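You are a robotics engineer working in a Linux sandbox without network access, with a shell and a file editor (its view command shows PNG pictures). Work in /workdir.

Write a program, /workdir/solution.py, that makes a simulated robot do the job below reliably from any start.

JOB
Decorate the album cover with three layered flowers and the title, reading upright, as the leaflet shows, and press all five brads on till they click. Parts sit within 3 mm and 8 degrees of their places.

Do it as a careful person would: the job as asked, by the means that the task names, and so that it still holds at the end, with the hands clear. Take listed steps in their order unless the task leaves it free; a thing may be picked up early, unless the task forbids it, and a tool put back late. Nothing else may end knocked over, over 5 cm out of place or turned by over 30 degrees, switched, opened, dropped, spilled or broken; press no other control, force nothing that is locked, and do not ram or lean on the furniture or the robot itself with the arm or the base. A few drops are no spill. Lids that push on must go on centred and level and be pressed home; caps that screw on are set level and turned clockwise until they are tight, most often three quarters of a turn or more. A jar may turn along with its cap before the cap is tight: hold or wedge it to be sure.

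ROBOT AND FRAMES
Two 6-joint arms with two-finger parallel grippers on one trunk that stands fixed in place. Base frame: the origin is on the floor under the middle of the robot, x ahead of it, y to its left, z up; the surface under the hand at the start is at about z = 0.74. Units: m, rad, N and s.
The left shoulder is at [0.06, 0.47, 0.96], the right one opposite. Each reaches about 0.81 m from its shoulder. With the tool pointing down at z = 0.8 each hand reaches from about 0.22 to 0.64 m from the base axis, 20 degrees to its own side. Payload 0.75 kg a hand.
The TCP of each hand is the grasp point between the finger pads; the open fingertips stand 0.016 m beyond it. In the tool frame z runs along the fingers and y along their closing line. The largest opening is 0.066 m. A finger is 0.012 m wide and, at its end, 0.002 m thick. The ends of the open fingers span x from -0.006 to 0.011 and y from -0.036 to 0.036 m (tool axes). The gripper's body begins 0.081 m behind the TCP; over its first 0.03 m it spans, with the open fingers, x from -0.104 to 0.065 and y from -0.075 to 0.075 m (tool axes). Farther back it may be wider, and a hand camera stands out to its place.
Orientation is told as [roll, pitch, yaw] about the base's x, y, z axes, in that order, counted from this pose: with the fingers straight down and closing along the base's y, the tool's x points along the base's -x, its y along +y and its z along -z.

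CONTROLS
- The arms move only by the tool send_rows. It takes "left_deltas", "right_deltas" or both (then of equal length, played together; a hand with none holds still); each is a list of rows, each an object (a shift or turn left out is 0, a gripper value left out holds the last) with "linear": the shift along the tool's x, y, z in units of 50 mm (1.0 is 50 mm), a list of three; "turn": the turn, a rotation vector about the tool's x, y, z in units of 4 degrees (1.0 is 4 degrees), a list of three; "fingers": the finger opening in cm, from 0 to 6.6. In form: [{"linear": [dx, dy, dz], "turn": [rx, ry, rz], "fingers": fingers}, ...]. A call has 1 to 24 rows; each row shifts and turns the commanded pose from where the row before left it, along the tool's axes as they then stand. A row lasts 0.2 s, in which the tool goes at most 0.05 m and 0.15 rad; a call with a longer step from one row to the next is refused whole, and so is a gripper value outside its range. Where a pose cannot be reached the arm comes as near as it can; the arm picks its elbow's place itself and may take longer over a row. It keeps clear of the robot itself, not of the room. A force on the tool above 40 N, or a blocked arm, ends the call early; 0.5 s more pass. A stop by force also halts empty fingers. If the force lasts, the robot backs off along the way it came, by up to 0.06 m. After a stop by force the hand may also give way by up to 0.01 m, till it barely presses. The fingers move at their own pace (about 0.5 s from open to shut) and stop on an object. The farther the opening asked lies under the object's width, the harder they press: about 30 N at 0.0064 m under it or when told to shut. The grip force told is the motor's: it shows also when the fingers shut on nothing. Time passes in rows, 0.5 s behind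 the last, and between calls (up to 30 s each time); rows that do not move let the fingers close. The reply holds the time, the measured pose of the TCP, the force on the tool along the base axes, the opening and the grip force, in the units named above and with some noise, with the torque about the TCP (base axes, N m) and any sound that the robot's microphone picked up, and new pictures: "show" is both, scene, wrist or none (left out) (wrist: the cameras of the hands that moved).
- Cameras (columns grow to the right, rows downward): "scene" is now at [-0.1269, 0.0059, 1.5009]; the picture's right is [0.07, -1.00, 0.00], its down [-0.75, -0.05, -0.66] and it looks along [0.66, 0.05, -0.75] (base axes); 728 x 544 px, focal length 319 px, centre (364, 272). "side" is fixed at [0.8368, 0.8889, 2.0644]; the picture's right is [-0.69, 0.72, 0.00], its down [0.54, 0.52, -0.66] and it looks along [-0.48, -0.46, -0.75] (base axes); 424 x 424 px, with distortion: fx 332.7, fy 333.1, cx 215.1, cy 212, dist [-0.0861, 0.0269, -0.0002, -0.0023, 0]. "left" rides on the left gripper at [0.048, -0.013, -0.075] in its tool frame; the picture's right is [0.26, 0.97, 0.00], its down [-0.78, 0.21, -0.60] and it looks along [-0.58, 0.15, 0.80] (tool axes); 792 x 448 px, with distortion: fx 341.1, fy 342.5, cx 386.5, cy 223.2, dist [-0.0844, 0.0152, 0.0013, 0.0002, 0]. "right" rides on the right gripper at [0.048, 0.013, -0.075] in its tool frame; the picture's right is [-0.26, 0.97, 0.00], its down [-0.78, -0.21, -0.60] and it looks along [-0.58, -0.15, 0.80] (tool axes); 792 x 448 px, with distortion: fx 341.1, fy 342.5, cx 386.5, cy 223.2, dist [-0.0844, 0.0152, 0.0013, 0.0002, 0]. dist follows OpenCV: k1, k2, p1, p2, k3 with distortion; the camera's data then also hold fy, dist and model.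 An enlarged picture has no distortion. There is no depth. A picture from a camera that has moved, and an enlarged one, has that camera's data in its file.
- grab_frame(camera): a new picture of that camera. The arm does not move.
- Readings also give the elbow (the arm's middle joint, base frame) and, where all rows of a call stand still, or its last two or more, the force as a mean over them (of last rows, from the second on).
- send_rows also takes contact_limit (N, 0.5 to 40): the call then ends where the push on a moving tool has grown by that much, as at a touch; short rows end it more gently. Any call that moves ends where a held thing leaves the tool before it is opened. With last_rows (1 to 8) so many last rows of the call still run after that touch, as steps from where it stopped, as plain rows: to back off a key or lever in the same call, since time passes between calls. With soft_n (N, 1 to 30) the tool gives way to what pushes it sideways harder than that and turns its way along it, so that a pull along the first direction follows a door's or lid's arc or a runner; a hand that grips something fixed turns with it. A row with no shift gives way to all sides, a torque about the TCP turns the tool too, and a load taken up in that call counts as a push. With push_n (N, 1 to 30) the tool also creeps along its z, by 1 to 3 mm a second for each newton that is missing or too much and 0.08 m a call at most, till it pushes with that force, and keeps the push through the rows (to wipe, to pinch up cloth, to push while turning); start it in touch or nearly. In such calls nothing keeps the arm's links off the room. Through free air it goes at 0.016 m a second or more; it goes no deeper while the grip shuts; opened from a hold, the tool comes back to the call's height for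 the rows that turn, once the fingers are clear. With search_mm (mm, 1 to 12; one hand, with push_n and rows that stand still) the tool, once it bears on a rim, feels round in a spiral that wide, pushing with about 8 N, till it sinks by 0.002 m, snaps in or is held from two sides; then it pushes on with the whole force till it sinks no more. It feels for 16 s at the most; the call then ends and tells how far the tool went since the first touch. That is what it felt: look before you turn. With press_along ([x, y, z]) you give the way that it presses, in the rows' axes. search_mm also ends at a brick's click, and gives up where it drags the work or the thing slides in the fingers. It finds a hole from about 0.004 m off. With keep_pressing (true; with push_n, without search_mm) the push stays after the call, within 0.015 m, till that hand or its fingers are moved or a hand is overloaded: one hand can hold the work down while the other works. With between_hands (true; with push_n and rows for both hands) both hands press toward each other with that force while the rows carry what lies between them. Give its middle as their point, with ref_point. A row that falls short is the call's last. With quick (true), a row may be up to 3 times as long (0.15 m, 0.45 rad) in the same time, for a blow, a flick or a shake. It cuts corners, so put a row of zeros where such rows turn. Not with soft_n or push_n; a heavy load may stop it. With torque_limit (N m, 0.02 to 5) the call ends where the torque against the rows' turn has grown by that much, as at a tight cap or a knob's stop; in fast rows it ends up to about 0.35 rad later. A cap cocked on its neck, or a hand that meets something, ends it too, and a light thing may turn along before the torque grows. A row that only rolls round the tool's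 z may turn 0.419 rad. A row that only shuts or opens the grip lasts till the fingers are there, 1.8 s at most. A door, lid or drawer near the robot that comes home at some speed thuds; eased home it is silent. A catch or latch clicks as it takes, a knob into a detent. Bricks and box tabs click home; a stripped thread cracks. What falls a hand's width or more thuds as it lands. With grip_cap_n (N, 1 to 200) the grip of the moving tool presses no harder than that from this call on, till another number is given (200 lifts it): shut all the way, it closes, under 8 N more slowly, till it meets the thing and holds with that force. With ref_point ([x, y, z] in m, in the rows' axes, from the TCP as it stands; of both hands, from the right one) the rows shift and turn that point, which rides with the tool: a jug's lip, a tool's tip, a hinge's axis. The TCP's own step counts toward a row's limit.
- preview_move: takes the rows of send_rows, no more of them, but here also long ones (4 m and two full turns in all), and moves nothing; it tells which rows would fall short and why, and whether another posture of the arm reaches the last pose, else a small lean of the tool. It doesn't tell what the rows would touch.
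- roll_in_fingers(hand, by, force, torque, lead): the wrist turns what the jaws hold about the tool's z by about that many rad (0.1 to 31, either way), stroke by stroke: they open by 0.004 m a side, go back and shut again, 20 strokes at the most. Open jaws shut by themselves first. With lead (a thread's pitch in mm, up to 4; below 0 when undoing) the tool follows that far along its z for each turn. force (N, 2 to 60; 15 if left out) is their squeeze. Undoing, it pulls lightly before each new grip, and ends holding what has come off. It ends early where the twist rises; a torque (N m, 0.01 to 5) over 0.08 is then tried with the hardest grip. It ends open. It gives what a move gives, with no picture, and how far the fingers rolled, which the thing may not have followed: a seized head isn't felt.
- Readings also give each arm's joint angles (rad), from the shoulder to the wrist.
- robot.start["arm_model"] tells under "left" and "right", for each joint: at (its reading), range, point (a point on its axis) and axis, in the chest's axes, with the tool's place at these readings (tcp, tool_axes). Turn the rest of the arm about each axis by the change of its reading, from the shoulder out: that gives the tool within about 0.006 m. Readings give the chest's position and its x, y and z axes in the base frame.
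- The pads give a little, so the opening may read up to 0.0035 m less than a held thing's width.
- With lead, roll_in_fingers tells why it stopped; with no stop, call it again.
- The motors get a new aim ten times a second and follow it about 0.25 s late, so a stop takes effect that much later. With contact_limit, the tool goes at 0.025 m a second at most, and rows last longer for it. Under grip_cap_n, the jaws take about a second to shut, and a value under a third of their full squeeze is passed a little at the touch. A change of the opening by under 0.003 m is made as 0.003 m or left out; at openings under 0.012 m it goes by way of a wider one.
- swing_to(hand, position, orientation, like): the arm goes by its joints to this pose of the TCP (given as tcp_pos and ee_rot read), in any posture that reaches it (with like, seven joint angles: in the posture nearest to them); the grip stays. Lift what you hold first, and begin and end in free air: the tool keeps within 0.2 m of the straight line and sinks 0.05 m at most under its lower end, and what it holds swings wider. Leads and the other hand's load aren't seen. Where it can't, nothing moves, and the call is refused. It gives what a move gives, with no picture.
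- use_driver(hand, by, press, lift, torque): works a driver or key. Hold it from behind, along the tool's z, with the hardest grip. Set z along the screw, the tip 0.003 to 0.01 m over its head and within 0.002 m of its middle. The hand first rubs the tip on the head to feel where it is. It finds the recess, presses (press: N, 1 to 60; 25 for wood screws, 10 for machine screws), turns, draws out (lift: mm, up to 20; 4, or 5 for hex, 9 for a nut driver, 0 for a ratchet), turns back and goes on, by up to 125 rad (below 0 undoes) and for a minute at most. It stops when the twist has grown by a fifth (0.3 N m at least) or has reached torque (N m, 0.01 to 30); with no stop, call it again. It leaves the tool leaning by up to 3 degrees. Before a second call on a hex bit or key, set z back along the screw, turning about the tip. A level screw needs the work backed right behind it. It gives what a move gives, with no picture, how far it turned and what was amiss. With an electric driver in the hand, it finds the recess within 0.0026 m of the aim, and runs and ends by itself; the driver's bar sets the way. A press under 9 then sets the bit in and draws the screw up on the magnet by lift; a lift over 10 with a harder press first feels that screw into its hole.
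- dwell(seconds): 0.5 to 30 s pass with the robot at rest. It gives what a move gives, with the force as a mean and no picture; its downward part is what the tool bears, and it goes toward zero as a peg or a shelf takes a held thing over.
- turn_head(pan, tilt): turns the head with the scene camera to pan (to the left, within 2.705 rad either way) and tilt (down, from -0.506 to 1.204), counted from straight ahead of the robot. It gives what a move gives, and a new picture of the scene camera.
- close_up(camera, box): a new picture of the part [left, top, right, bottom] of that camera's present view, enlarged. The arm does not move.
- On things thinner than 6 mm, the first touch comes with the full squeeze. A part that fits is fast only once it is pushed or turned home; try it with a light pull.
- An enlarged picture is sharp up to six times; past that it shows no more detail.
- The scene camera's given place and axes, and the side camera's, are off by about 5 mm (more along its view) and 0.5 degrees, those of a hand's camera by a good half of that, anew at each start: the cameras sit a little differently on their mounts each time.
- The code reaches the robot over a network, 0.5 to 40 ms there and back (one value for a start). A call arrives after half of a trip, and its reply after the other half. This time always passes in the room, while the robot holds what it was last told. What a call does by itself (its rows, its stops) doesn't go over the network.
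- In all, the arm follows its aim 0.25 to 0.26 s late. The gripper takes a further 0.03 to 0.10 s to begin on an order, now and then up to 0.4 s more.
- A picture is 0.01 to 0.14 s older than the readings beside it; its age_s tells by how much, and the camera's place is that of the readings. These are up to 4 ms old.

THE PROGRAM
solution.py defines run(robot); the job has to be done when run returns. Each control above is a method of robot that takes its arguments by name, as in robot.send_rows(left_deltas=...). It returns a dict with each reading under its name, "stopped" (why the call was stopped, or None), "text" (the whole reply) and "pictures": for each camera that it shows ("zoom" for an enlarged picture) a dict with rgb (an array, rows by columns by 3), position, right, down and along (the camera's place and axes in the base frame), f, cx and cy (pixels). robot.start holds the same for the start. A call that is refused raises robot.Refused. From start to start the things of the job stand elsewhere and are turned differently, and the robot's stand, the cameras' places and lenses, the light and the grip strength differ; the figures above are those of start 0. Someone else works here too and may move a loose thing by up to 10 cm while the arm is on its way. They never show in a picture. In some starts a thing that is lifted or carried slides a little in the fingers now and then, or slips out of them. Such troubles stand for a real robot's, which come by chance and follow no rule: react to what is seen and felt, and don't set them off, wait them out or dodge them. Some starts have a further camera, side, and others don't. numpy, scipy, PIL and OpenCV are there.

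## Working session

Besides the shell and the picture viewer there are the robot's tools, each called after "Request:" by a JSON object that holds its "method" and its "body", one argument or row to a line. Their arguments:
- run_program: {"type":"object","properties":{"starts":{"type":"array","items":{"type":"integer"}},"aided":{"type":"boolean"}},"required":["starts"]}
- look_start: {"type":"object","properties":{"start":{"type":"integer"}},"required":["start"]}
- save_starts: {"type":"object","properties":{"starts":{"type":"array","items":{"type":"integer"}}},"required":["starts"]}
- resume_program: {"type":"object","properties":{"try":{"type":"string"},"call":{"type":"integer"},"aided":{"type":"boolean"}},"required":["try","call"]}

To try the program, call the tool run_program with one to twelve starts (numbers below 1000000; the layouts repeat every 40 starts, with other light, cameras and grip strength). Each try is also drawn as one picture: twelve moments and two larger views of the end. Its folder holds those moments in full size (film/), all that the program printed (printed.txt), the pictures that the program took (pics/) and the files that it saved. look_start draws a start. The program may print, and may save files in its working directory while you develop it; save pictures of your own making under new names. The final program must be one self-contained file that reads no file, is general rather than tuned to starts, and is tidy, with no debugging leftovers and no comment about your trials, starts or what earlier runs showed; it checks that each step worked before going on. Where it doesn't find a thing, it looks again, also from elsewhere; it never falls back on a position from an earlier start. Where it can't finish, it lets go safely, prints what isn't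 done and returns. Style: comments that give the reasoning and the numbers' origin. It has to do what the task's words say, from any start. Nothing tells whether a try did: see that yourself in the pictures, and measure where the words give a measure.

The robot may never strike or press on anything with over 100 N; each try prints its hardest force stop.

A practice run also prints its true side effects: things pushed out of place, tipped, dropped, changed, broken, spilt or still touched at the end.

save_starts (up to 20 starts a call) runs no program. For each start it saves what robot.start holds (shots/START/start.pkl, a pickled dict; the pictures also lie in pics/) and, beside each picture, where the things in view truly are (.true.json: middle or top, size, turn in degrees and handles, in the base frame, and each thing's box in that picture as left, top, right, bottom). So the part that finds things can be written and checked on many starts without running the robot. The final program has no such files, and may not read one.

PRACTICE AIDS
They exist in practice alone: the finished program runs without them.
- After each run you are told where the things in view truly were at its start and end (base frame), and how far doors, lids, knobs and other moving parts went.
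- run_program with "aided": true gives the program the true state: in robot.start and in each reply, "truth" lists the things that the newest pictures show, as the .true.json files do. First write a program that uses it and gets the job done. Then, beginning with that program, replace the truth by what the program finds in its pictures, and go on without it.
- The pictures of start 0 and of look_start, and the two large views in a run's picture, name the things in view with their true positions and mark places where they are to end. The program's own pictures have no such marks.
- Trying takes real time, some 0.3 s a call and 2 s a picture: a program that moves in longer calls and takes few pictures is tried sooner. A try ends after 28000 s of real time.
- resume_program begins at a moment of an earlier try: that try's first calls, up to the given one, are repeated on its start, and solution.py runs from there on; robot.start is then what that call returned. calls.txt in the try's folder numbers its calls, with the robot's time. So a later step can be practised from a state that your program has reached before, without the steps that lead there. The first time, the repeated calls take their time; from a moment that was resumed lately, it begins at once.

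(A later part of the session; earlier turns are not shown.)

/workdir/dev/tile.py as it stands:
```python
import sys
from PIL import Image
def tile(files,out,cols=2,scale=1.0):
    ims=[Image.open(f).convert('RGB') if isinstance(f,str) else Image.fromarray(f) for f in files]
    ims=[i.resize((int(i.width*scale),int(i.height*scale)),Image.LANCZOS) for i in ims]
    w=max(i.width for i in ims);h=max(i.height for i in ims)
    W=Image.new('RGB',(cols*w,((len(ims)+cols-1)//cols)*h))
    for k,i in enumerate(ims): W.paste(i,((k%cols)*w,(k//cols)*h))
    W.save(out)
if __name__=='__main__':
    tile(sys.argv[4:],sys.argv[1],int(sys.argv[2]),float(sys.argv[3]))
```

```bash
cd /workdir; cat src/d_parts.py
```

```text
# ---------------------------------------------------------------------------------------------
# Finding things by their outlines
# ---------------------------------------------------------------------------------------------

# Red, green and blue as multiples of the board's grey, which takes out light and colour cast.
COLOURS = {"white": (1.73, 1.68, 1.69), "yellow": (1.74, 1.40, 0.15), "red": (1.31, 0.37, 0.34),
           "pink": (1.73, 1.18, 1.37), "orange": (1.71, 0.87, 0.26), "brown": (1.21, 0.80, 0.49),
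           "teal": (0.37, 0.83, 0.86), "cream": (1.76, 1.64, 1.46), "copper": (0.56, 0.31, 0.13),
           "black": (0.25, 0.25, 0.25)}


def colour_gap(view, colours, name, darkest=0.3):
    """How far these colours are from the named one, in the shade or light that suits best."""
    shades = np.geomspace(0.15, 3.2, 30) if name == "copper" else np.geomspace(darkest, 1.25, 20)
    light = (shades[:, None] * view.grey * COLOURS[name]) ** 2
    # What one channel has too much of spills into the others.
    light += 0.15 * np.maximum(light.max(1, keepdims=True) - view.ceiling ** 2, 0)
    tones = np.sqrt(np.minimum(np.sqrt(light), view.ceiling) + 20, dtype=np.float32)
    seen = np.sqrt(colours + 20)
    squares = ((seen ** 2).sum(-1, keepdims=True) - 2 * seen @ tones.T) / (tones ** 2).sum(1) + 1
    return np.sqrt(np.maximum(squares.min(-1), 0))


def loop(points, slack=1.0):
    """A closed curve as rows of point, direction and slack (how inexact the edge is, 1 at best)."""
    return np.c_[points, np.roll(points, -1, 0) - np.roll(points, 1, 0), np.full(len(points), slack)]


def strokes(ends, spacing):
    """Straight edges, in the same form."""
    rows = []
    for start, end in ends:
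        count = 1 + int(norm(end - start) / spacing)
        rows += [np.r_[start + (end - start) * (k + 0.5) / count, end - start, 1] for k in range(count)]
    return np.array(rows)


def silhouette(view, pose, corners, spacing):
    """The outline of a convex body as this camera sees it."""
    hull = corners[cv2.convexHull(np.float32(view.project(apply(pose, corners))), returnPoints=False)[:, 0]]
    return strokes(zip(hull, np.roll(hull, -1, 0)), spacing)


class Shape:
    """What the pictures and the hand need to know about a thing.

    For the pictures: its `outline`, its `inner` edges, where its colour shows (`skin`), the
    `attitudes` to search for and the `period` of the yaw at which it looks the same (0: round).
    For the hand: its `width` between the fingers, the headings at which they may take it (`grips`,
    with their `grip_costs`), how far under its middle they may reach (`grip_depth`) and how hard
    they `squeeze`.
    """

    height, period, inner, attitudes = 0.0, 0, np.zeros((0, 7)), [np.eye(4)]
    grip_costs = 0

    def forms(self):
        return [self]


class Rosette(Shape):
    """A paper flower with a hub; at yaw 0 a petal points to the right, as in the leaflet."""

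    height, squeeze = 5.0, 10           # paper: a light grip
    grips = np.arange(6, 360, 12)
    grip_costs = 1.5 * (grips[:, None] % 36 != 18)      # it lies flat against the pads every 36 degrees
    inner = np.r_[loop(ring(6.18, 2.5, 20)), loop(ring(2.53, 2.5, 20))]     # hub and hole

    def __init__(self, radius, petals, waves, grip_depth):
        """`waves` is the rim's distance from the middle, as a cosine series over one petal."""
        self.radius, self.period, self.grip_depth = radius, 2 * np.pi / petals, grip_depth
        self.width = 1.9 * radius
        self.footprint = (0, 0, radius)
        self.skin = np.r_[ring(0.6 * radius, 1, 12), ring(0.8 * radius, 1, 12)]
        rim = ring(1, 0, 12 * petals)
        phase = petals * np.arctan2(rim[:, X], -rim[:, Y])
        rim *= sum(wave * np.cos(k * phase) for k, wave in enumerate(waves))[:, None]
        self.petals = loop(rim, 2.0)    # no two petals are quite alike

    def outline(self, view, pose):
        return self.petals


class Title(Shape):
    """The title plate; at yaw 0 it reads upright."""

    height, width, radius, period = 4.0, 32.0, 50.0, np.pi
    grip_depth, squeeze = 2.5, 6        # it is soft
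    grips = np.array([90, 270])
    attitudes = turn(Z, np.radians(np.arange(-90, 90, 5)))
    footprint = (16, 47, 0)
    skin = np.array(list(itertools.product((-12, 12), range(-42, 43, 12), [2])))

    def __init__(self, squash=1.0):
        self.corners = np.array(list(itertools.product((-15.9, 15.9), (-46.9, 46.9), (-2, 2)))) * (squash, 1, 1)
        self.inner = np.vstack([loop(ring(2.75, 2, 20) * (squash, 1, 1) + (0, y, 0)) for y in (-37, 37)])

    def forms(self):
        """A grip makes it narrower, and it takes a while to spring back."""
        return [Title(squash) for squash in (1, 0.975, 0.95, 0.925)]

    def outline(self, view, pose):
        return silhouette(view, pose, self.corners, 3)

    @staticmethod
    def uprightness(view, pose):
        """Above 0 if the word reads upright in this pose: only tall letters stand out of its line."""
        points = lattice((0, 0, 2), (11, 24), 0.3)
        light = view.colours(apply(pose, points))[..., 1]
        ink = light < 0.75 * cv2.dilate(light, np.ones((9, 9), np.uint8))
        heights = points[ink & view.shows(apply(pose, points))][:, X]
        if len(heights) < 300:
            return 0.0
        return (((heights - heights.mean()) / heights.std()) ** 3).mean()


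class Brad(Shape):
    """A copper cap, chamfered on top, with the hole for the post in its flat underside."""

    height, width, radius, period = 10.0, 14.0, 7.0, 0
    grip_depth, squeeze = 2.8, 25
    grips = np.arange(0, 360, 10)
    attitudes = [np.eye(4), turn(Y, np.pi), *turn(Z, np.arange(12) * np.pi / 6) @ turn(Y, -np.pi / 2)]
    footprint = (0, 0, 7)
    skin = np.r_[ring(4, 4, 8), ring(5.5, 1, 12)]

    def __init__(self, radius=6.9):
        self.corners = np.r_[ring(radius, -4.8), ring(radius, 1.5), ring(radius - 1.5, 4.8)]

    def forms(self):
        """Its blurred edge makes it look smaller on a light ground and larger on a dark one."""
        return [Brad(6.75), Brad(7.05)]

    def outline(self, view, pose):
        return silhouette(view, pose, self.corners, 1)

    @staticmethod
    def shows_hole(view, pose):
        """Whether its upper end is darkest within the hole's circle; the head is so toward its rim."""
        shades = [view.colours(pose[:3, 3] + ring(radius, 5)).mean(1) + 10 for radius in (1.2, 1.7, 2.2, 3.2)]
        return np.percentile(np.min(shades[:3], 0), 5) < 0.96 * np.percentile(shades[3], 5)


class Disc(Shape):
    """A flat circle: the foot of a post."""

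    def __init__(self, radius):
        self.radius = radius
        self.skin = ring(0.75 * radius, 0, 12)

    def outline(self, view, pose):
        return loop(ring(self.radius, 0, 40))


class Fingers(Shape):
    """The two fingers at an opening, in the toe's frame, as measured in hand pictures."""

    def __init__(self, opening):
        self.opening = opening
        self.radius = opening / 2 + 20
        self.skin = np.array([self.section(side, back).mean(0) for side in (-1, 1) for back in (6, 12, 18)])

    def section(self, side, back):
        """A finger's corners so far behind its end: inner lower, inner upper, outer upper, outer lower."""
        inner, outer = self.opening / 2 - 0.15 + 0.104 * back, self.opening / 2 + 1.4 + 0.45 * back
        lower, upper = -0.375 * back, 10 + 0.2 * back
        return np.array([(lower, inner, back), (upper, inner, back),
                         (upper, outer, back), (lower, outer, back)]) * (1, side, -1)

    def outline(self, view, pose):
        ends = []
        for side in (-1, 1):
            end, behind = self.section(side, 0), self.section(side, 16)
            ends += [(end[0], end[1]), (end[0], behind[0]), (end[2], behind[2])]
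        return strokes(ends, 0.7)

    def hide(self, view, toe):
        """Mark the pixels that the fingers cover, and a little more for their blurred edges."""
        for side in (-1, 1):
            corners = apply(toe, np.r_[self.section(side, 0), self.section(side, 70)])
            hull = cv2.convexHull(np.int32(view.project(corners).round()))
            cv2.fillConvexPoly(view.free, hull, 0)
            cv2.polylines(view.free, [hull], True, 0, 5)


def distinct(finds):
    """Of finds (pose, merit, ...) that lie together only the best, and the best of all first."""
    kept = []
    for find in sorted(finds, key=lambda find: -find[1])[:300]:
        if all(apart(find[0], other[0]) > 8 for other in kept):
            kept.append(find)
    return kept


def search(view, shape, colour, trials, reach, count=3):
    """Likely poses: each trial pose is slid level, up to `reach`, over edges and colour that suit."""
    spacing = 0.6 if shape.radius < 10 or reach < 20 else 1.0
    border = int(shape.radius / spacing) + 12
    camera, found, layers = view.pose[:3, 3], [], {}
    for trial in trials:
        middle = trial[:3, 3]
        if tuple(middle) not in layers:
            points = lattice(middle, reach + border * spacing, spacing)
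            colours, shown = cv2.GaussianBlur(view.colours(points), (0, 0), 0.6), view.shows(points)
            dx, dy = np.gradient(np.log(colours + 15), axis=(0, 1))
            # An edge's direction as a doubled angle, so that light-dark and dark-light count
            # alike; its strength levels off, so that no single hard edge decides.
            gain = shown / ((dx * dx + dy * dy).sum(-1) + 0.005)
            edges = [cv2.GaussianBlur(np.float32(layer.sum(-1) * gain), (0, 0), 1)
                     for layer in (dx * dx - dy * dy, 2 * dx * dy)]
            # White is told from the grey board by its brightness, except in the hand's shadow.
            darkest = 0.72 if colour in ("white", "cream") and not view.near else 0.3
            likeness = np.exp(-(colour_gap(view, colours, colour, darkest) / 0.08) ** 2)
            layers[tuple(middle)] = points, *edges, np.float32(np.where(shown, likeness, 0.5))
        points, straight, slanted, likeness = layers[tuple(middle)]

        def on_plane(local):
            rays = apply(trial, local) - camera
            return (camera + rays * (middle - camera)[Z] / rays[:, Z:] - middle)[:, :2] / spacing

        def mean_over(layer, local, weights):
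            kernel = np.zeros((2 * border + 1,) * 2, np.float32)
            cells = np.clip(on_plane(local).round().astype(int) + border, 0, 2 * border)
            np.add.at(kernel, tuple(cells.T), weights / len(local))
            return cv2.matchTemplate(layer, kernel, cv2.TM_CCORR)

        outline, along, _ = np.hsplit(shape.outline(view, trial), [3, 6])
        direction = on_plane(outline + 0.01 * along) - on_plane(outline)
        doubled = 2 * np.arctan2(direction[:, X], -direction[:, Y])
        score = ((mean_over(straight, outline, np.cos(doubled)) + mean_over(slanted, outline, np.sin(doubled)))
                 * mean_over(likeness, shape.skin, 1))
        peaks = (score == cv2.dilate(score, np.ones((11, 11), np.uint8))) & (score > max(0.03, score.max() / 4))
        found += [(frame(trial[:3, :3], points[i + border, j + border]), score[i, j])
                  for i, j in np.argwhere(peaks)]
    return [pose for pose, _ in distinct(found)[:count]]


def nearest_edges(view, pose, edges, reach):
    """For each point of an outline: the sharpest edge within `reach` mm across it.

    Gives that edge's pixel, the outline's normal in pixels per mm, and whether there is an edge.
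    """
    points = apply(pose, edges[:, :3])
    pixels = view.project(points)
    normals = (view.project(apply(pose, edges[:, :3] + 0.01 * edges[:, 3:6])) - pixels)[:, ::-1] * (1, -1)
    normals /= norm(normals, axis=1, keepdims=True) + 1e-12
    scale = view.focal[0] / apply(inv(view.pose), pose[:3, 3])[Z]
    within = np.maximum(reach * scale * edges[:, 6:], 1.5)
    half = np.ceil(2 * within.max()) + 5
    steps = np.arange(-half, half + 1) / 2
    profile = view.at(pixels[:, None] + steps[:, None] * normals[:, None])
    slope = gaussian_filter1d(profile, 1.4, axis=1, order=1) / (profile.mean(1, keepdims=True) + 15)
    # A change of hue counts for more than one of brightness, which a shadow makes too.
    strength = norm(slope - 0.6 * slope.mean(-1, keepdims=True), axis=-1)
    best = (strength * (abs(steps) <= within)).argmax(1)
    before, peak, after = (strength[np.arange(len(best)), best + k] for k in (-1, 0, 1))
    sharp = (peak > np.maximum(before, after)) & (peak > 0.009)
    offset = steps[best] + sharp * (before - after) / (4 * (before - 2 * peak + after) - 1e-12)
    return pixels + offset[:, None] * normals, normals / scale, sharp & view.shows(points)


def refine(view, shape, pose, spread, reaches=(1.5, 0.9, 0.6)):
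    """Fit the shape's outline to the picture. Gives the pose and the share of it that is met."""
    def misses(trial):
        gaps = (view.project(apply(trial, edges[:, :3])) - pixels) * normals / edges[:, 6:]
        return gaps.sum(1, keepdims=True)[sharp]

    for reach in reaches:
        edges = np.r_[shape.outline(view, pose), shape.inner]
        pixels, normals, sharp = nearest_edges(view, pose, edges, reach)
        if sharp.sum() < 10:
            return pose, 0.0
        for scale in (reach / 2, reach / 3, reach / 4):
            pose = fit_pose(pose, misses, scale, spread)
    shown = view.shows(apply(pose, edges[:, :3])).sum()
    return pose, np.exp(-(misses(pose) / 0.4) ** 2).sum() / max(shown, 0.55 * len(edges))


def coloured_share(view, shape, colour, pose):
    """The share of the outline that has this colour on its inside and another on its outside."""
    rim = view.project(apply(pose, shape.outline(view, pose)[:, :3]))
    outward = rim - view.project(pose[:3, 3])
    outward *= 3 / norm(outward, axis=1, keepdims=True)
    shown = view.at(rim - outward, view.free) * view.at(rim + outward, view.free) > 0
    inside, outside = view.at(rim - 1.5 * outward), view.at(rim + outward)
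    gap_in, gap_out = colour_gap(view, np.array([inside, outside]), colour)
    differs = (gap_out > gap_in + 0.04) | (inside.sum(1) > 1.06 * outside.sum(1))
    return (shown & differs & (gap_in < 0.12)).sum() / max(shown.sum(), 0.5 * len(rim))


def measure_toe(view, arm):
    """Where the fingertips are relative to the TCP, as seen from the camera's nominal mount."""
    view.pose = arm.mount
    view.free[:] = 1
    fingers = Fingers(arm.width)
    trials = [shift(-0.55 * depth, 0, 16 + depth) for depth in range(-9, 10, 3)]   # along the view
    fits = [refine(view, fingers, pose, [2, 2, 2, 0, 0, 0])
            for trial in trials for pose in search(view, fingers, "black", [trial], 12, 1)]
    return max(fits, key=lambda fit: fit[1], default=(None, 0.0))


def ground(pose):
    """Height of the cover, the board or the table, whichever is uppermost there."""
    if abs(pose[:2, 3] - COVER_MIDDLE).max() < COVER_HALF:
        return COVER_TOP
    return 0.0 if (abs(pose[:2, 3]) < BOARD_HALF + 1).all() else -BOARD_THICKNESS


def overturned(pose):
    """0 for a part that is upright, 1 on its side and 2 on its head."""
    return int(round(1 - pose[Z, Z]))


def half_height(shape, pose):
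    return shape.radius if overturned(pose) == 1 else shape.height / 2


class Part:
    """One thing to put on the cover: what it looks like, where it is and where it belongs."""

    def __init__(self, name, shape, colour, place, tip):
        self.name, self.shape, self.colour = name, shape, colour
        self.place = place              # poses are those of a part's middle
        self.tip = tip                  # the height of its post
        self.pose = None                # where it was last seen
        self.known = False              # whether it should still be there
        self.done = False

    def fit(self, view, pose, expected=True, rise=0, lean=0):
        """The part's exact pose near this one, and how well it is met.

        Where it is `expected` the outline tells; elsewhere the colour has to suit as well. With
        `rise` its height is fitted too, by its size, and with `lean` its slope.
        """
        spread = [2, 2, rise, lean, lean, 0.1 if self.shape.period or overturned(pose) == 1 else 0]
        pose, quality, form = max(((*refine(view, form, pose, spread), form) for form in self.shape.forms()),
                                  key=lambda fit: fit[1])
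        if not expected:
            quality *= (self.off_colour(view, pose) < 0.1) * coloured_share(view, form, self.colour, pose)
        return pose, quality

    def off_colour(self, view, pose):
        skin = apply(pose, self.shape.skin)
        colours = view.colours(skin)[view.shows(skin)]
        return np.median(colour_gap(view, colours, self.colour)) if len(colours) > 4 else 1.0

    def resting(self, view, pose):
        """The pose moved along the line of sight until the part rests on what is there."""
        half = half_height(self.shape, pose)
        supports = [(self.place[Z, 3] - half, [self.place[:2, 3]], 3.5)]
        if isinstance(self.shape, Rosette):
            supports.append((STAND_TOP, STANDS, 3))
        if isinstance(self.shape, Title):
            supports.append((TITLE_REST_TOP, [TITLE_REST], 15))
        for level, spots, within in supports:
            there = view.slid(pose, level + half)
            if norm(there[:2, 3] - spots, axis=1).min() < within:
                return there
        return next(view.slid(pose, level + half) for level in (COVER_TOP, 0, -BOARD_THICKNESS)
                    if ground(view.slid(pose, level + half)) >= level)

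    def examine(self, view, rough, expected=False):
        """The best fit at a rough find, among the ways in which such a part can lie."""
        if isinstance(self.shape, Rosette):
            trials = [rough @ turn(Z, share * self.shape.period) for share in (0, 1 / 3, -1 / 3)]
        elif isinstance(self.shape, Brad):
            trials = [shift(*rough[:3, 3]) @ attitude for attitude in self.shape.attitudes]
        else:
            trials = [rough]
        fits = [self.fit(view, self.resting(view, trial), expected) for trial in trials]
        if isinstance(self.shape, Brad):
            if not view.near:           # from afar it is a few pixels: the hand will see how it lies
                return fits[0][0], max(quality for _, quality in fits)
            NOTE('brad', q=np.round([fits[0][1], fits[1][1], max(f[1] for f in fits[2:]), Brad.shows_hole(view, fits[1][0])], 2), at=fits[0][0][:3, 3].round(), index=view.index)
            del fits[0 if Brad.shows_hole(view, fits[1][0]) else 1]     # from above, both are round
        pose, quality = max(fits, key=lambda fit: fit[1] - 0.05 * (overturned(fit[0]) == 1))
        if self.shape.period and 0.1 < quality < 0.65:
            # A flat part that fits so badly may have fallen, and lean on something.
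            trials = [nudged(view.slid(pose, ground(pose) + 2 + 20 * slope), np.r_[0, 0, 0, slope * axis])
                      for slope in (0.25, 0.5) for axis in ring(1, 0, 8)]
            leaning = max((self.fit(view, trial, False, 3, 0.1) for trial in trials), key=lambda fit: fit[1])
            if leaning[1] > max(quality, self.fit(view, pose, False, 3)[1]) + 0.15:
                return leaning
        return pose, quality

    def seen_at(self, view, pose):
        """Keep a find. Of the poses with the same outline, take the one nearest to the last known
        yaw, unless the title's word says otherwise."""
        if self.shape.period:
            away = yaw_of(pose) - (0 if self.pose is None else yaw_of(self.pose))
            pose = pose @ turn(Z, wrapped(away, self.shape.period) - away)
        if isinstance(self.shape, Title) and Title.uprightness(view, pose) < -0.25:
            pose = pose @ turn(Z, np.pi)
        self.pose, self.known = pose, True

    def goal(self, pose):
        """Where to bring it from this pose: a brad may stay turned as it is."""
        return self.place if self.shape.period else self.place @ turn(Z, yaw_of(pose))

    def sightings(self, view, around, reach, levels, count=2):
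        """Such parts within `reach` of a spot, lying at about one of these levels; the best first."""
        trials = [shift(*around[:2], level + self.shape.height / 2) @ attitude
                  for level in levels for attitude in self.shape.attitudes]
        finds = [self.examine(view, rough) for rough in search(view, self.shape, self.colour, trials, reach, count)]
        return distinct([(pose, quality, view) for pose, quality in finds if quality > 0.5])

    def on_post(self):
        return (self.known and self.pose[Z, Z] > np.cos(np.radians(6))
                and apart(self.pose, self.place) < 2.2 and abs(self.pose[Z, 3] - self.place[Z, 3]) < 2)

    def in_place(self):
        """Well within the 3 mm and 8 degrees that are asked for."""
        return self.on_post() and abs(wrapped(yaw_of(self.pose) - yaw_of(self.goal(self.pose)))) < np.radians(5)

    def held_at(self, opening):
        """Whether fingers that have shut this far are on the part; the pads give by up to 3.5 mm."""
        least = Brad.height if isinstance(self.shape, Brad) else self.shape.width
        return least - 3.5 < opening < 1.06 * self.shape.width + 1
```

```bash
cd /workdir; cat src/e_plan.py; cat dev/tl.py dev/env.py dev/rec.py
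```

```text
# ---------------------------------------------------------------------------------------------
# Choosing the hand and the grip
# ---------------------------------------------------------------------------------------------

HOVER = 48.0                            # the toe's height on the way: 20 over a finished flower
TILTS = np.r_[0:40:3, 40:53:2, -48]
# A brad taken at the first of these tilts and set down at the second has made a quarter turn.
OVERTURNING = list(TILTS).index(40), list(TILTS).index(-48)

DECK_EDGE, DECK_TOP = 180.0, 835.0      # the plate that bears the arms, in the base frame

Block = namedtuple("Block", "pose half_x half_y rounding top")
Move = namedtuple("Move", "cost arm take put station")


def fixtures(board):
    """What stands in the hand's way at all times, as upright blocks."""
    blocks = [Block(shift(0, 0, 0), 2000, 2000, 0, -BOARD_THICKNESS),
              Block(shift(0, 0, 0), *BOARD_HALF, 0, 0),
              Block(shift(*COVER_MIDDLE, 0), COVER_HALF, COVER_HALF, 0, COVER_TOP),
              Block(inv(board), DECK_EDGE, 700, 0, DECK_TOP - board[Z, 3])]
    blocks += [Block(shift(*TITLE_REST, 0) @ shift(0, y, 0), 22, 3, 0, TITLE_REST_TOP) for y in (-28, 28)]
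    for stand in STANDS:
        blocks += [Block(shift(*stand, 0), 0, 0, 6, STAND_TOP), Block(shift(*stand, 0), 0, 0, 2, PIN_TOP)]
    for quarter in range(4):            # each corner of the cover lies in a bracket
        corner = shift(*COVER_MIDDLE, 0) @ turn(Z, quarter * np.pi / 2) @ shift(COVER_HALF, COVER_HALF, 0)
        blocks += [Block(corner @ shift(4, -11, 0), 4, 19, 0, 8), Block(corner @ shift(-11, 4, 0), 19, 4, 0, 8)]
    return blocks


def clearance(points, blocks):
    """How far the points along the last but one axis stay from all blocks; below 0 inside."""
    least = np.full(points.shape[:-2], 99.0)
    coordinates = np.ascontiguousarray(np.moveaxis(points, -1, 0))
    for block in blocks:
        x, y = (abs(np.tensordot(axis[:3], coordinates, 1) + axis[3]) - half
                for axis, half in zip(inv(block.pose), (block.half_x, block.half_y)))
        level = np.where((x > 0) & (y > 0), np.sqrt(x * x + y * y), np.maximum(x, y)) - block.rounding
        least = np.minimum(least, np.maximum(level, coordinates[Z] - block.top).min(-1))
    return least


def hand_points(opening):
    """Points on the fingers, and on the gripper's rail, camera and bracket, in the toe's frame."""
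    fingers = Fingers(opening)
    sections = [fingers.section(side, back) for side in (-1, 1) for back in (0, 4, 8, 12, 17, 23, 30, 38)]
    walls = [np.linspace(a, b, 4)[:3] for corners in sections for a, b in zip(corners, np.roll(corners, 1, 0))]
    body = [*itertools.product((-25, 25), (-75, 75), (-97, -127)),
            *itertools.product((-102, 67), range(-24, 25, 12), (-97, -112, -127))]
    return np.vstack(walls), np.array(body, float)


def shortfall(value, least, ample):
    """A cost that grows from 0 at `ample` to 1 at `least`, and forbids what is less."""
    return np.where(value < least, np.inf, np.maximum((ample - value) / (ample - least), 0) ** 2)


def strain(q):
    """The cost of a posture: near a joint's end, a straight elbow or a straight wrist, the hand
    cannot be steered finely."""
    room = np.minimum(q - Arm.LOWEST, Arm.HIGHEST - q)
    return (8 * shortfall(room[..., 1], 0, 0.3) + 12 * shortfall(room[..., 1], 0, 0.04)
            + 4 * shortfall(room[..., 2], 0.05, 0.5)
            + 4 * shortfall(np.minimum(q[..., 4], room[..., 4]), 0.2, 0.6)
            + 4 * shortfall(room[..., 5], 0.06, 0.25) + 0.3 * q[..., 3] ** 2)


def crowding(toes, shape, pose, blocks):
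    """The cost of the open hand's nearness to other things, for these ways to take a part."""
    fingers, body = (points @ np.swapaxes(toes[:, :3, :3], 1, 2) + toes[:, None, :3, 3]
                     for points in hand_points(shape.width + 7))
    gaps = [(clearance(pose[None, :3, 3], [block]), block) for block in blocks]
    lowest = toes[:, Z, 3].min(initial=np.inf)
    by_fingers = clearance(fingers, [block for gap, block in gaps if gap < 75 and block.top > lowest - 0.5])
    by_body = clearance(body, [block for gap, block in gaps if gap < 180])
    # The leaflet stands behind the board and behind any stray brad, leaning back by 1 in 3.
    leaflet = max(BOARD_HALF[X] + 25, pose[X, 3] + 20) + (body[..., Z] + BOARD_THICKNESS) / 3
    return (12 * shortfall(by_fingers, -1, 6) + 6 * shortfall(by_fingers, -1, 1)
            + 6 * shortfall(by_body, 2, 15) + 6 * shortfall((leaflet - body[..., X]).min(-1), -5, 15))


class Station:
    """A pose in which a part may rest, with the cost of each grip and tilt of the hand there."""

    def __init__(self, shape, pose, arms, blocks, final=False, cramped=False):
        self.pose, self.final = pose, final
        self.overturned = overturned(pose)
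        self.round = shape.period == 0 and self.overturned != 1
        x, y, z = pose[:3, 3]
        square = pose if shape.period else shift(x, y, z) @ turn(Z, yaw_of(pose))
        headings = np.arange(0, 360, 90) if self.overturned == 1 else shape.grips
        # The inset is how far the part's middle lies inside the fingers' low edge. Where it is
        # cramped they may take less of it, and the hand may bank sideways to reach farther.
        banks, insets = ((-20, -10, 0, 10, 20), (3, 1, -1, -2.5)) if cramped else ((0,), (3,))
        heading, bank, inset = np.array(list(itertools.product(headings, banks, insets))).T[..., None]
        # Only where it lies on a stand or on the rests can the fingers reach below a part.
        raised = z - ground(pose) > TITLE_REST_TOP and norm((x, y) - np.r_[STANDS, [TITLE_REST]], axis=1).min() < 15
        depth = shape.grip_depth if raised else min(shape.grip_depth, half_height(shape, pose) - 1.2)
        depth = depth - abs(bank) / 15  # one finger of a banked hand is lower
        leans = np.tile(attitude(0, TILTS), (len(heading), 1, 1, 1))
        leans[..., X, 3] = (depth * np.sin(np.radians(TILTS)) - inset) / np.cos(np.radians(TILTS))
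        grips = turn(Z, np.radians(heading)) @ turn(X, np.radians(bank)) @ leans
        grips[..., Z, 3] -= depth
        self.toes = square @ grips
        self.joints = {arm: arm.joints_for(self.toes) for arm in arms}
        oddness = ((abs(TILTS) - 28) / 20) ** 2 + (bank / 12) ** 2 + ((3 - inset) / 3) ** 3 + shape.grip_costs
        hovering = shift(0, 0, HOVER - z) @ self.toes
        costs = oddness + [np.maximum(strain(self.joints[arm]), strain(arm.joints_for(hovering))) for arm in arms]
        reached = np.isfinite(costs).any(0)
        costs[:, reached] += crowding(self.toes[reached], shape, pose, blocks)
        self.costs = dict(zip(arms, costs))
        self.least_cost = costs.min()


def best_move(start, end, arms, from_here=False):
    """The cheapest way to carry a part between two stations in one grip; its cost may be infinite."""
    moves = []
    for arm in arms:
        take = start.costs[arm] + from_here * 0.3 * np.sqrt(norm(start.joints[arm] - arm.q, axis=-1))
        if start.overturned == end.overturned:
            tilts = (np.flatnonzero(TILTS >= 0),) * 2
            allowed = start.round | np.eye(len(start.toes), len(end.toes), dtype=bool)
        else:                           # the end that points away from the hand goes down
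            tilts = [OVERTURNING[0]], [OVERTURNING[1]]
            allowed = np.outer(*[station.round | (np.arange(len(station.toes)) == 0) for station in (start, end)])
            allowed &= start.overturned == end.overturned + 1 and not end.final
        roll = abs(start.joints[arm][:, None, tilts[0], 5] - end.joints[arm][None, :, tilts[1], 5])
        cost = 3 + take[:, None, tilts[0]] + end.costs[arm][None, :, tilts[1]] + 0.2 * roll
        cost[~allowed] = np.inf
        i, j, k = np.unravel_index(cost.argmin(), cost.shape)
        moves.append(Move(cost[i, j, k], arm, start.toes[i, tilts[0][k]], end.toes[j, tilts[1][k]], end))
    return min(moves, key=lambda move: move.cost)


def free_spots(shape, arms, blocks, margin=25):
    """Free, flat spots to set a part down: one that suits each hand, and one that suits them all."""
    spots = lattice((0, 0, 0), BOARD_HALF - 45, 10).reshape(-1, 3)
    spots[:, Z] = [ground(shift(*spot)) for spot in spots]
    room = np.minimum(clearance(spots[:, None], [block for block in blocks if block.top > COVER_TOP]),
                      abs(abs(spots[:, :2] - COVER_MIDDLE).max(1) - COVER_HALF) + 15)
    spots = spots[room >= min(shape.radius + margin, room.max())]
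    distances = np.array([norm((apply(arm.board, spots) - arm.chain.shoulder)[:, :2], axis=1) for arm in arms])
    awkward = abs(distances - 450)
    return spots[np.unique([*awkward.argmin(1), awkward.max(0).argmin()])]


def relay_stations(part, arms, blocks):
    """The ways in which the part may rest on its way."""
    stations = []
    spots = np.vstack([free_spots(part.shape, arms, blocks, margin) for margin in (25, 12)])
    for spot in np.unique(spots, axis=0):
        poses = [shift(*spot) @ shift(0, 0, part.shape.height / 2) @ turn(Z, yaw)
                 for yaw in (np.arange(12) * np.pi / 6 if part.shape.period else [0])]
        if overturned(part.pose):
            poses.append(poses[0] @ turn(Y, np.pi))
            poses += [shift(*spot) @ shift(0, 0, part.shape.radius) @ turn(Z, yaw) @ turn(Y, -np.pi / 2)
                      for yaw in np.arange(12) * np.pi / 6]
        stations += [Station(part.shape, pose, arms, blocks) for pose in poses]
    return stations


def last_station(part, arms, blocks):
    """The part in its place or, where no hand gets so low with ease, just threaded on its post."""
    low, high = (Station(part.shape, at_height(part.place, max(part.place[Z, 3], level)), arms, blocks, final=True)
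                 for level in (0, part.tip - 2.5))
    return low if low.least_cost < high.least_cost + 8 else high


def next_move(part, arms, blocks):
    """The first move of the cheapest way to the part's place. Mostly it is the only one; a part
    out of one hand's reach is relayed, and a brad that lies overturned is stood up."""
    starts, end = [Station(part.shape, part.pose, arms, blocks)], last_station(part, arms, blocks)
    if starts[0].round and starts[0].least_cost > 6 and not part.on_post():
        # Close to an edge a brad may only be had askew; then it is set down and taken anew.
        starts.append(Station(part.shape, part.pose, arms, blocks, cramped=True))
    best, remaining = best_move(starts[0], end, arms, True), {}
    if best.cost > min(start.least_cost for start in starts) + end.least_cost + 8 and not part.on_post():
        remaining = {station: best_move(station, end, arms).cost for station in relay_stations(part, arms, blocks)}
    while remaining and min(remaining.values()) + 3 < best.cost:          # Dijkstra, from the goal back
        station = min(remaining, key=remaining.get)
        cost = remaining.pop(station)
        for start in starts:
            move = best_move(start, station, arms, True)
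            best = min(best, move._replace(cost=move.cost + cost), key=lambda move: move.cost)
        for other in remaining:
            remaining[other] = min(remaining[other], best_move(other, station, arms).cost + cost)
    if np.isinf(best.cost):
        raise Trouble(f"no hand gets at the {part.name}")
    return best
# timeline: python dev/tl.py 012_start19 [from to] [-f] [-p]
from env import *
r=Run(sys.argv[1]); nums=[int(a) for a in sys.argv[2:] if a[0]!='-']; lo,hi=(nums+[0,99999][len(nums):]); ims=[]
np.set_printoptions(precision=1)
for d in r.log:
    if not lo<=d['call']<=hi: continue
    t=d['tag']; c=d['call']
    if t=='follow' and '-f' in sys.argv: print(c,d['who'][-1][:6],d['n'],d['pose'][:3,3],'step',((d['goal']-d['q0'])*1e3).round().astype(int),'miss',((d['q']-d['goal'])*1e3).round().astype(int),'lag',((d['aim']-d['q'])*1e3).round().astype(int),'w',round(d['width'],1))
    elif t=='call':
        tx=d['reply']['text']; ex=[l for l in tx.split('\n') if any(k in l.lower() for k in('sound','click','thud','stop','short','heard','slid','left the'))]
        if ex: print(c,'  TEXT',' | '.join(ex)[:260])
    elif t=='move': print(c,'MOVE',d['name'],round(d['cost'],1),d['hand'],d['take'][:3,3],ht(d['take']),d['put'][:3,3],ht(d['put']))
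    elif t=='survey': print(c,'SURVEY',[(n,None if p is None else P(p).tolist()) for n,p,_ in d['parts']],d['pics'])
    elif t not in('follow','start'):
        s=''
        for k,v in d.items():
            if k in('tag','call','npic','name','cam','place'): continue
            if k=='free': s+=f' free z{v[0][2,3]:.1f} q{v[1]:.2f}'
            elif np.shape(v)==(4,4): s+=f' {k}{P(v)}'
            elif isinstance(v,float): s+=f' {k} {v:.2f}'
            else: s+=f' {k} {v}'
        if 'place' in d and 'pose' in d: s+=f" off{(d['pose']-d['place'])[:3,3]}"
        if 'pic' in d and r.truth(d['pic']) and 'pose' in d:
            e=min([e for e in r.truth(d['pic']) if 'centre' in e and d['name'].split()[0] in e['name']],key=lambda e:norm(np.array(e['centre'])*1000-true_board(r.start)-d['pose'][:3,3]),default=None)
            if e: s+=f" TRUE{np.array(e['centre'])*1000-true_board(r.start)} {e.get('yaw',0)+90} t{e.get('tilt')}"
        print(c,t,s)
        if '-p' in sys.argv and 'pic' in d and 'pose' in d: ims.append(overlay(View(r.pic(d['pic']),d['cam']),shape_of(d['name']),d['pose'],300,f'{c} {t}'))
if ims: tile(ims[:20],'view/a.png',5)
import sys,glob,json,pickle,os,time
sys.path.insert(0,'/workdir/dev')
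for _f in sorted(glob.glob('/workdir/src/*.py')): exec(compile(open(_f).read(),_f,'exec'))
def NOTE(*a,**k): NOTES.append((a,k))
NOTES=[]; View.index=None
from tile import tile
from plot import panel
from PIL import Image
np.set_printoptions(suppress=True,linewidth=200,precision=2)
def things(s):
    out=[]
    for f in glob.glob(f'/workdir/shots/{s%40}/pics/*.true.json'):
        for t in json.load(open(f))['things']:
            if 'centre' in t and not any(o['name']==t['name'] and o['centre']==t['centre'] for o in out): out.append(t)
    return out
def true_board(s): return np.r_[[t for t in things(s) if 'board' in t['name']][0]['centre'][:2],.758]*1000
class Run:
    def __init__(s,n):
        s.dir=sorted(glob.glob(f'/workdir/runs/{int(n):03d}_*'))[0] if '_' not in str(n) else '/workdir/runs/'+n
        s.start=int(s.dir.split('start')[1]); s.log=pickle.load(open(s.dir+'/log.pkl','rb'))
        s.files=[f for f in sorted(glob.glob(s.dir+'/pics/*.png'),key=lambda f:(int(os.path.basename(f).split('_')[0]),f)) if not os.path.basename(f).startswith('000')]
        s.meta=[(p,d) for d in s.log if d['tag']=='call' for p in d['reply']['pictures'].values()]
    def __getitem__(s,tag): return [d for d in s.log if d['tag']==tag]
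    def pic(s,i): return dict(s.meta[i][0],rgb=np.array(Image.open(s.files[i]).convert('RGB')))
    def truth(s,i): return s.meta[i][1]['reply'].get('truth')
def runs(a,b=None): return [Run(os.path.basename(d)) for d in sorted(glob.glob('/workdir/runs/*')) if a<=int(os.path.basename(d).split('_')[0])<=(b or a) and os.path.exists(d+'/log.pkl')]
def overlay(v,shape,pose,size=330,label='',extra=()):
    e=np.r_[shape.outline(v,pose),shape.inner]; uv=v.project(apply(pose,e[:,:3])); c=(uv.min(0)+uv.max(0))/2; k=size/((uv.max(0)-uv.min(0)).max()*1.25+16)
    g=np.stack(np.meshgrid(np.arange(size),np.arange(size)),-1); px=(g-size/2)/k+c
    im=(255*(v.at(px)/255)**.75).astype(np.uint8); im[(v.at(px,v.free)==0)&(g.sum(-1)%9==0)]=(0,0,200)
    p,n,sharp=nearest_edges(v,pose,e,.6)
    for a,b,s in zip(uv,p,sharp):
        cv2.circle(im,tuple(((a-c)*k+size/2).round().astype(int).tolist()),1,(0,255,0) if s else (255,0,255),-1)
    for a in extra: cv2.drawMarker(im,tuple(((v.project(np.array(a,float))-c)*k+size/2).round().astype(int).tolist()),(0,255,255),0,8)
    cv2.putText(im,label,(3,12),0,.42,(255,255,255)); return im
def shape_of(name): return Brad() if 'brad' in name else Title() if 'title' in name else LAYERS[name.split()[0]]
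def ht(T): return round(np.degrees(np.arctan2(T[0,1],-T[1,1]))),round(np.degrees(np.arcsin(T[2,0])))
def P(T): return np.r_[T[:3,3],np.degrees(yaw_of(T))].round(1)
import pickle, time, traceback
LOG=[]
def NOTE(tag,**d):
    LOG.append(dict(tag=tag,call=Recorder.n,npic=Recorder.npic,**d))
    if tag=='trouble' and sum(e['tag']=='trouble' and 'no longer' not in e['text'] for e in LOG)>=8 or Recorder.n>1000 and tag=='move': raise RuntimeError('dev limit')
class Recorder:
    n=0; npic=0
    def __init__(s,robot):
        s.r=robot; s.start=robot.start; s.Refused=robot.Refused; s.spent={}
        NOTE('start',reply=s.slim(robot.start,False))
    def slim(s,reply,count=True):
        d={k:v for k,v in reply.items() if k not in('pictures','arm_model')}
        d['pictures']={}
        for c,p in (reply.get('pictures') or {}).items():
            if count: p['index']=Recorder.npic; Recorder.npic+=1
            d['pictures'][c]={k:v for k,v in p.items() if k!='rgb'}
        return d
    def __getattr__(s,name):
        def call(**kw):
            t=time.time(); Recorder.n+=1; reply=getattr(s.r,name)(**kw); key=name+('+pic' if reply.get('pictures') else '')
            s.spent[key]=s.spent.get(key,np.zeros(2))+[1,time.time()-t]
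            NOTE('call',name=name,kw=kw,reply=s.slim(reply)); return reply
        return call
_follow=Arm.follow
def follow(self,path,lag=0,**kw):
    q0=self.q
    try: _follow(self,path,lag,**kw)
    finally: NOTE('follow',hand=self.hand,q0=q0,goal=path[-1],prev=([q0]+path)[-2],n=len(path),aim=self.chain.joints(self.aim),q=self.q,lag=lag,kw=kw,pose=self.pose,width=self.width,who=[f.name for f in traceback.extract_stack()[-5:-1]])
Arm.follow=follow
_vinit=View.__init__
def vinit(self,picture,pose): _vinit(self,picture,pose); self.index=picture.get('index')
View.__init__=vinit
_run=run
def run(robot):
    r=Recorder(robot); t=time.time(); c=time.process_time()
    try: _run(r)
    except Exception: print(traceback.format_exc()[-500:])
    finally:
        pickle.dump(LOG,open('log.pkl','wb'))
        print('real',round(time.time()-t),'cpu',round(time.process_time()-c),{k:v.round().astype(int).tolist() for k,v in r.spent.items()})
```

```bash
cd /workdir; for s in 62 61 43 54 68 70 13; do echo == $s; cat runs/017_start$s/printed.txt | cut -c1-220; done; ls runs/017_start62 runs/017_start62/film | head -40
```

```text
== 62
Looking again: the fingers have missed the large red rosette.
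Looking again: the fingers have missed the large red rosette.
Looking again: the right arm did not get through (stopped in row 3 (right hand): the held thing left the tool; the commanded pose is now the measured one).
Looking again: the fingers have missed the large red rosette.
Looking again: the fingers have missed the large red rosette.
Looking again: the right arm did not get through (stopped in row 1 (right hand): the held thing left the tool; the commanded pose is now the measured one).
Looking again: the fingers have missed the large red rosette.
Looking again: the fingers have missed the large red rosette.
ine 1631, in install
    NOTE('trouble', text=str(trouble))
    ~~~~^^^^^^^^^^^^^^^^^^^^^^^^^^^^^^
  File "solution.py", line 1688, in NOTE
    if tag=='trouble' and sum(e['tag']=='trouble' and 'no longer' not in e['text'] for e in LOG)>=8 or Recorder.n>1000 and tag=='move': raise RuntimeError('dev limit')
                                                                                                                                        ^^^^^^^^^^^^^^^^^^^^^^^^^^^^^^^
RuntimeError: dev limit

real 1233 cpu 316 {'swing_to': [11, 29], 'turn_head+pic': [1, 3], 'close_up+pic': [48, 52], 'send_rows': [154, 460], 'send_rows+pic': [34, 134]}
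== 61
Looking again: the right arm did not get through (stopped in row 3 (right hand): the held thing left the tool; the commanded pose is now the measured one).
Looking again: no hand gets at the brad 5.
Looking again: no hand gets at the brad 5.
Looking again: no hand gets at the brad 5.
Looking again: no hand gets at the brad 5.
Looking again: no hand gets at the brad 5.
Looking again: no hand gets at the brad 5.
Looking again: no hand gets at the brad 5.
ine 1631, in install
    NOTE('trouble', text=str(trouble))
    ~~~~^^^^^^^^^^^^^^^^^^^^^^^^^^^^^^
  File "solution.py", line 1688, in NOTE
    if tag=='trouble' and sum(e['tag']=='trouble' and 'no longer' not in e['text'] for e in LOG)>=8 or Recorder.n>1000 and tag=='move': raise RuntimeError('dev limit')
                                                                                                                                        ^^^^^^^^^^^^^^^^^^^^^^^^^^^^^^^
RuntimeError: dev limit

real 2514 cpu 450 {'swing_to': [21, 71], 'turn_head+pic': [1, 3], 'close_up+pic': [60, 62], 'send_rows': [449, 1325], 'send_rows+pic': [123, 331]}
== 43
Looking again: the right arm did not get through (stopped in row 3 (right hand): the held thing left the tool; the commanded pose is now the measured one).
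real 2187 cpu 184 {'swing_to': [14, 43], 'turn_head+pic': [1, 3], 'close_up+pic': [18, 18], 'send_rows': [492, 1344], 'send_rows+pic': [130, 363]}
== 54
real 1732 cpu 132 {'swing_to': [11, 36], 'turn_head+pic': [1, 3], 'close_up+pic': [12, 15], 'send_rows': [449, 1016], 'send_rows+pic': [117, 313]}
== 68
Looking again: the right arm did not get through (stopped in row 24 (right hand): the held thing left the tool; the commanded pose is now the measured one).
Looking again: the right arm did not get through (stopped in row 21 (right hand): the held thing left the tool; the commanded pose is now the measured one).
Looking again: the brad 4 is no longer where it was seen.
Looking again: the right arm did not get through (stopped in row 1 (right hand): the held thing left the tool; the commanded pose is now the measured one).
Looking again: the fingers have missed the brad 5.
Looking again: the fingers have missed the brad 5.
real 2846 cpu 415 {'swing_to': [28, 79], 'turn_head+pic': [1, 3], 'close_up+pic': [54, 55], 'send_rows': [577, 1617], 'send_rows+pic': [141, 391]}
== 70
Looking again: the brad 2 does not click.
Looking again: the brad 2 does not go onto its post.
real 2249 cpu 192 {'swing_to': [13, 42], 'turn_head+pic': [1, 2], 'close_up+pic': [24, 24], 'send_rows': [456, 1340], 'send_rows+pic': [127, 372]}
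== 13
Looking again: the brad 5 does not click.
real 1780 cpu 173 {'swing_to': [15, 45], 'turn_head+pic': [1, 3], 'close_up+pic': [18, 18], 'send_rows': [399, 971], 'send_rows+pic': [113, 317]}
runs/017_start62:
calls.txt
film
film.png
log.pkl
pics
printed.txt
solution.py

runs/017_start62/film:
00_0s.png
01_44s.png
02_70s.png
03_89s.png
04_110s.png
05_138s.png
06_164s.png
07_204s.png
08_265s.png
09_336s.png
10_484s.png
11_588s.png
```

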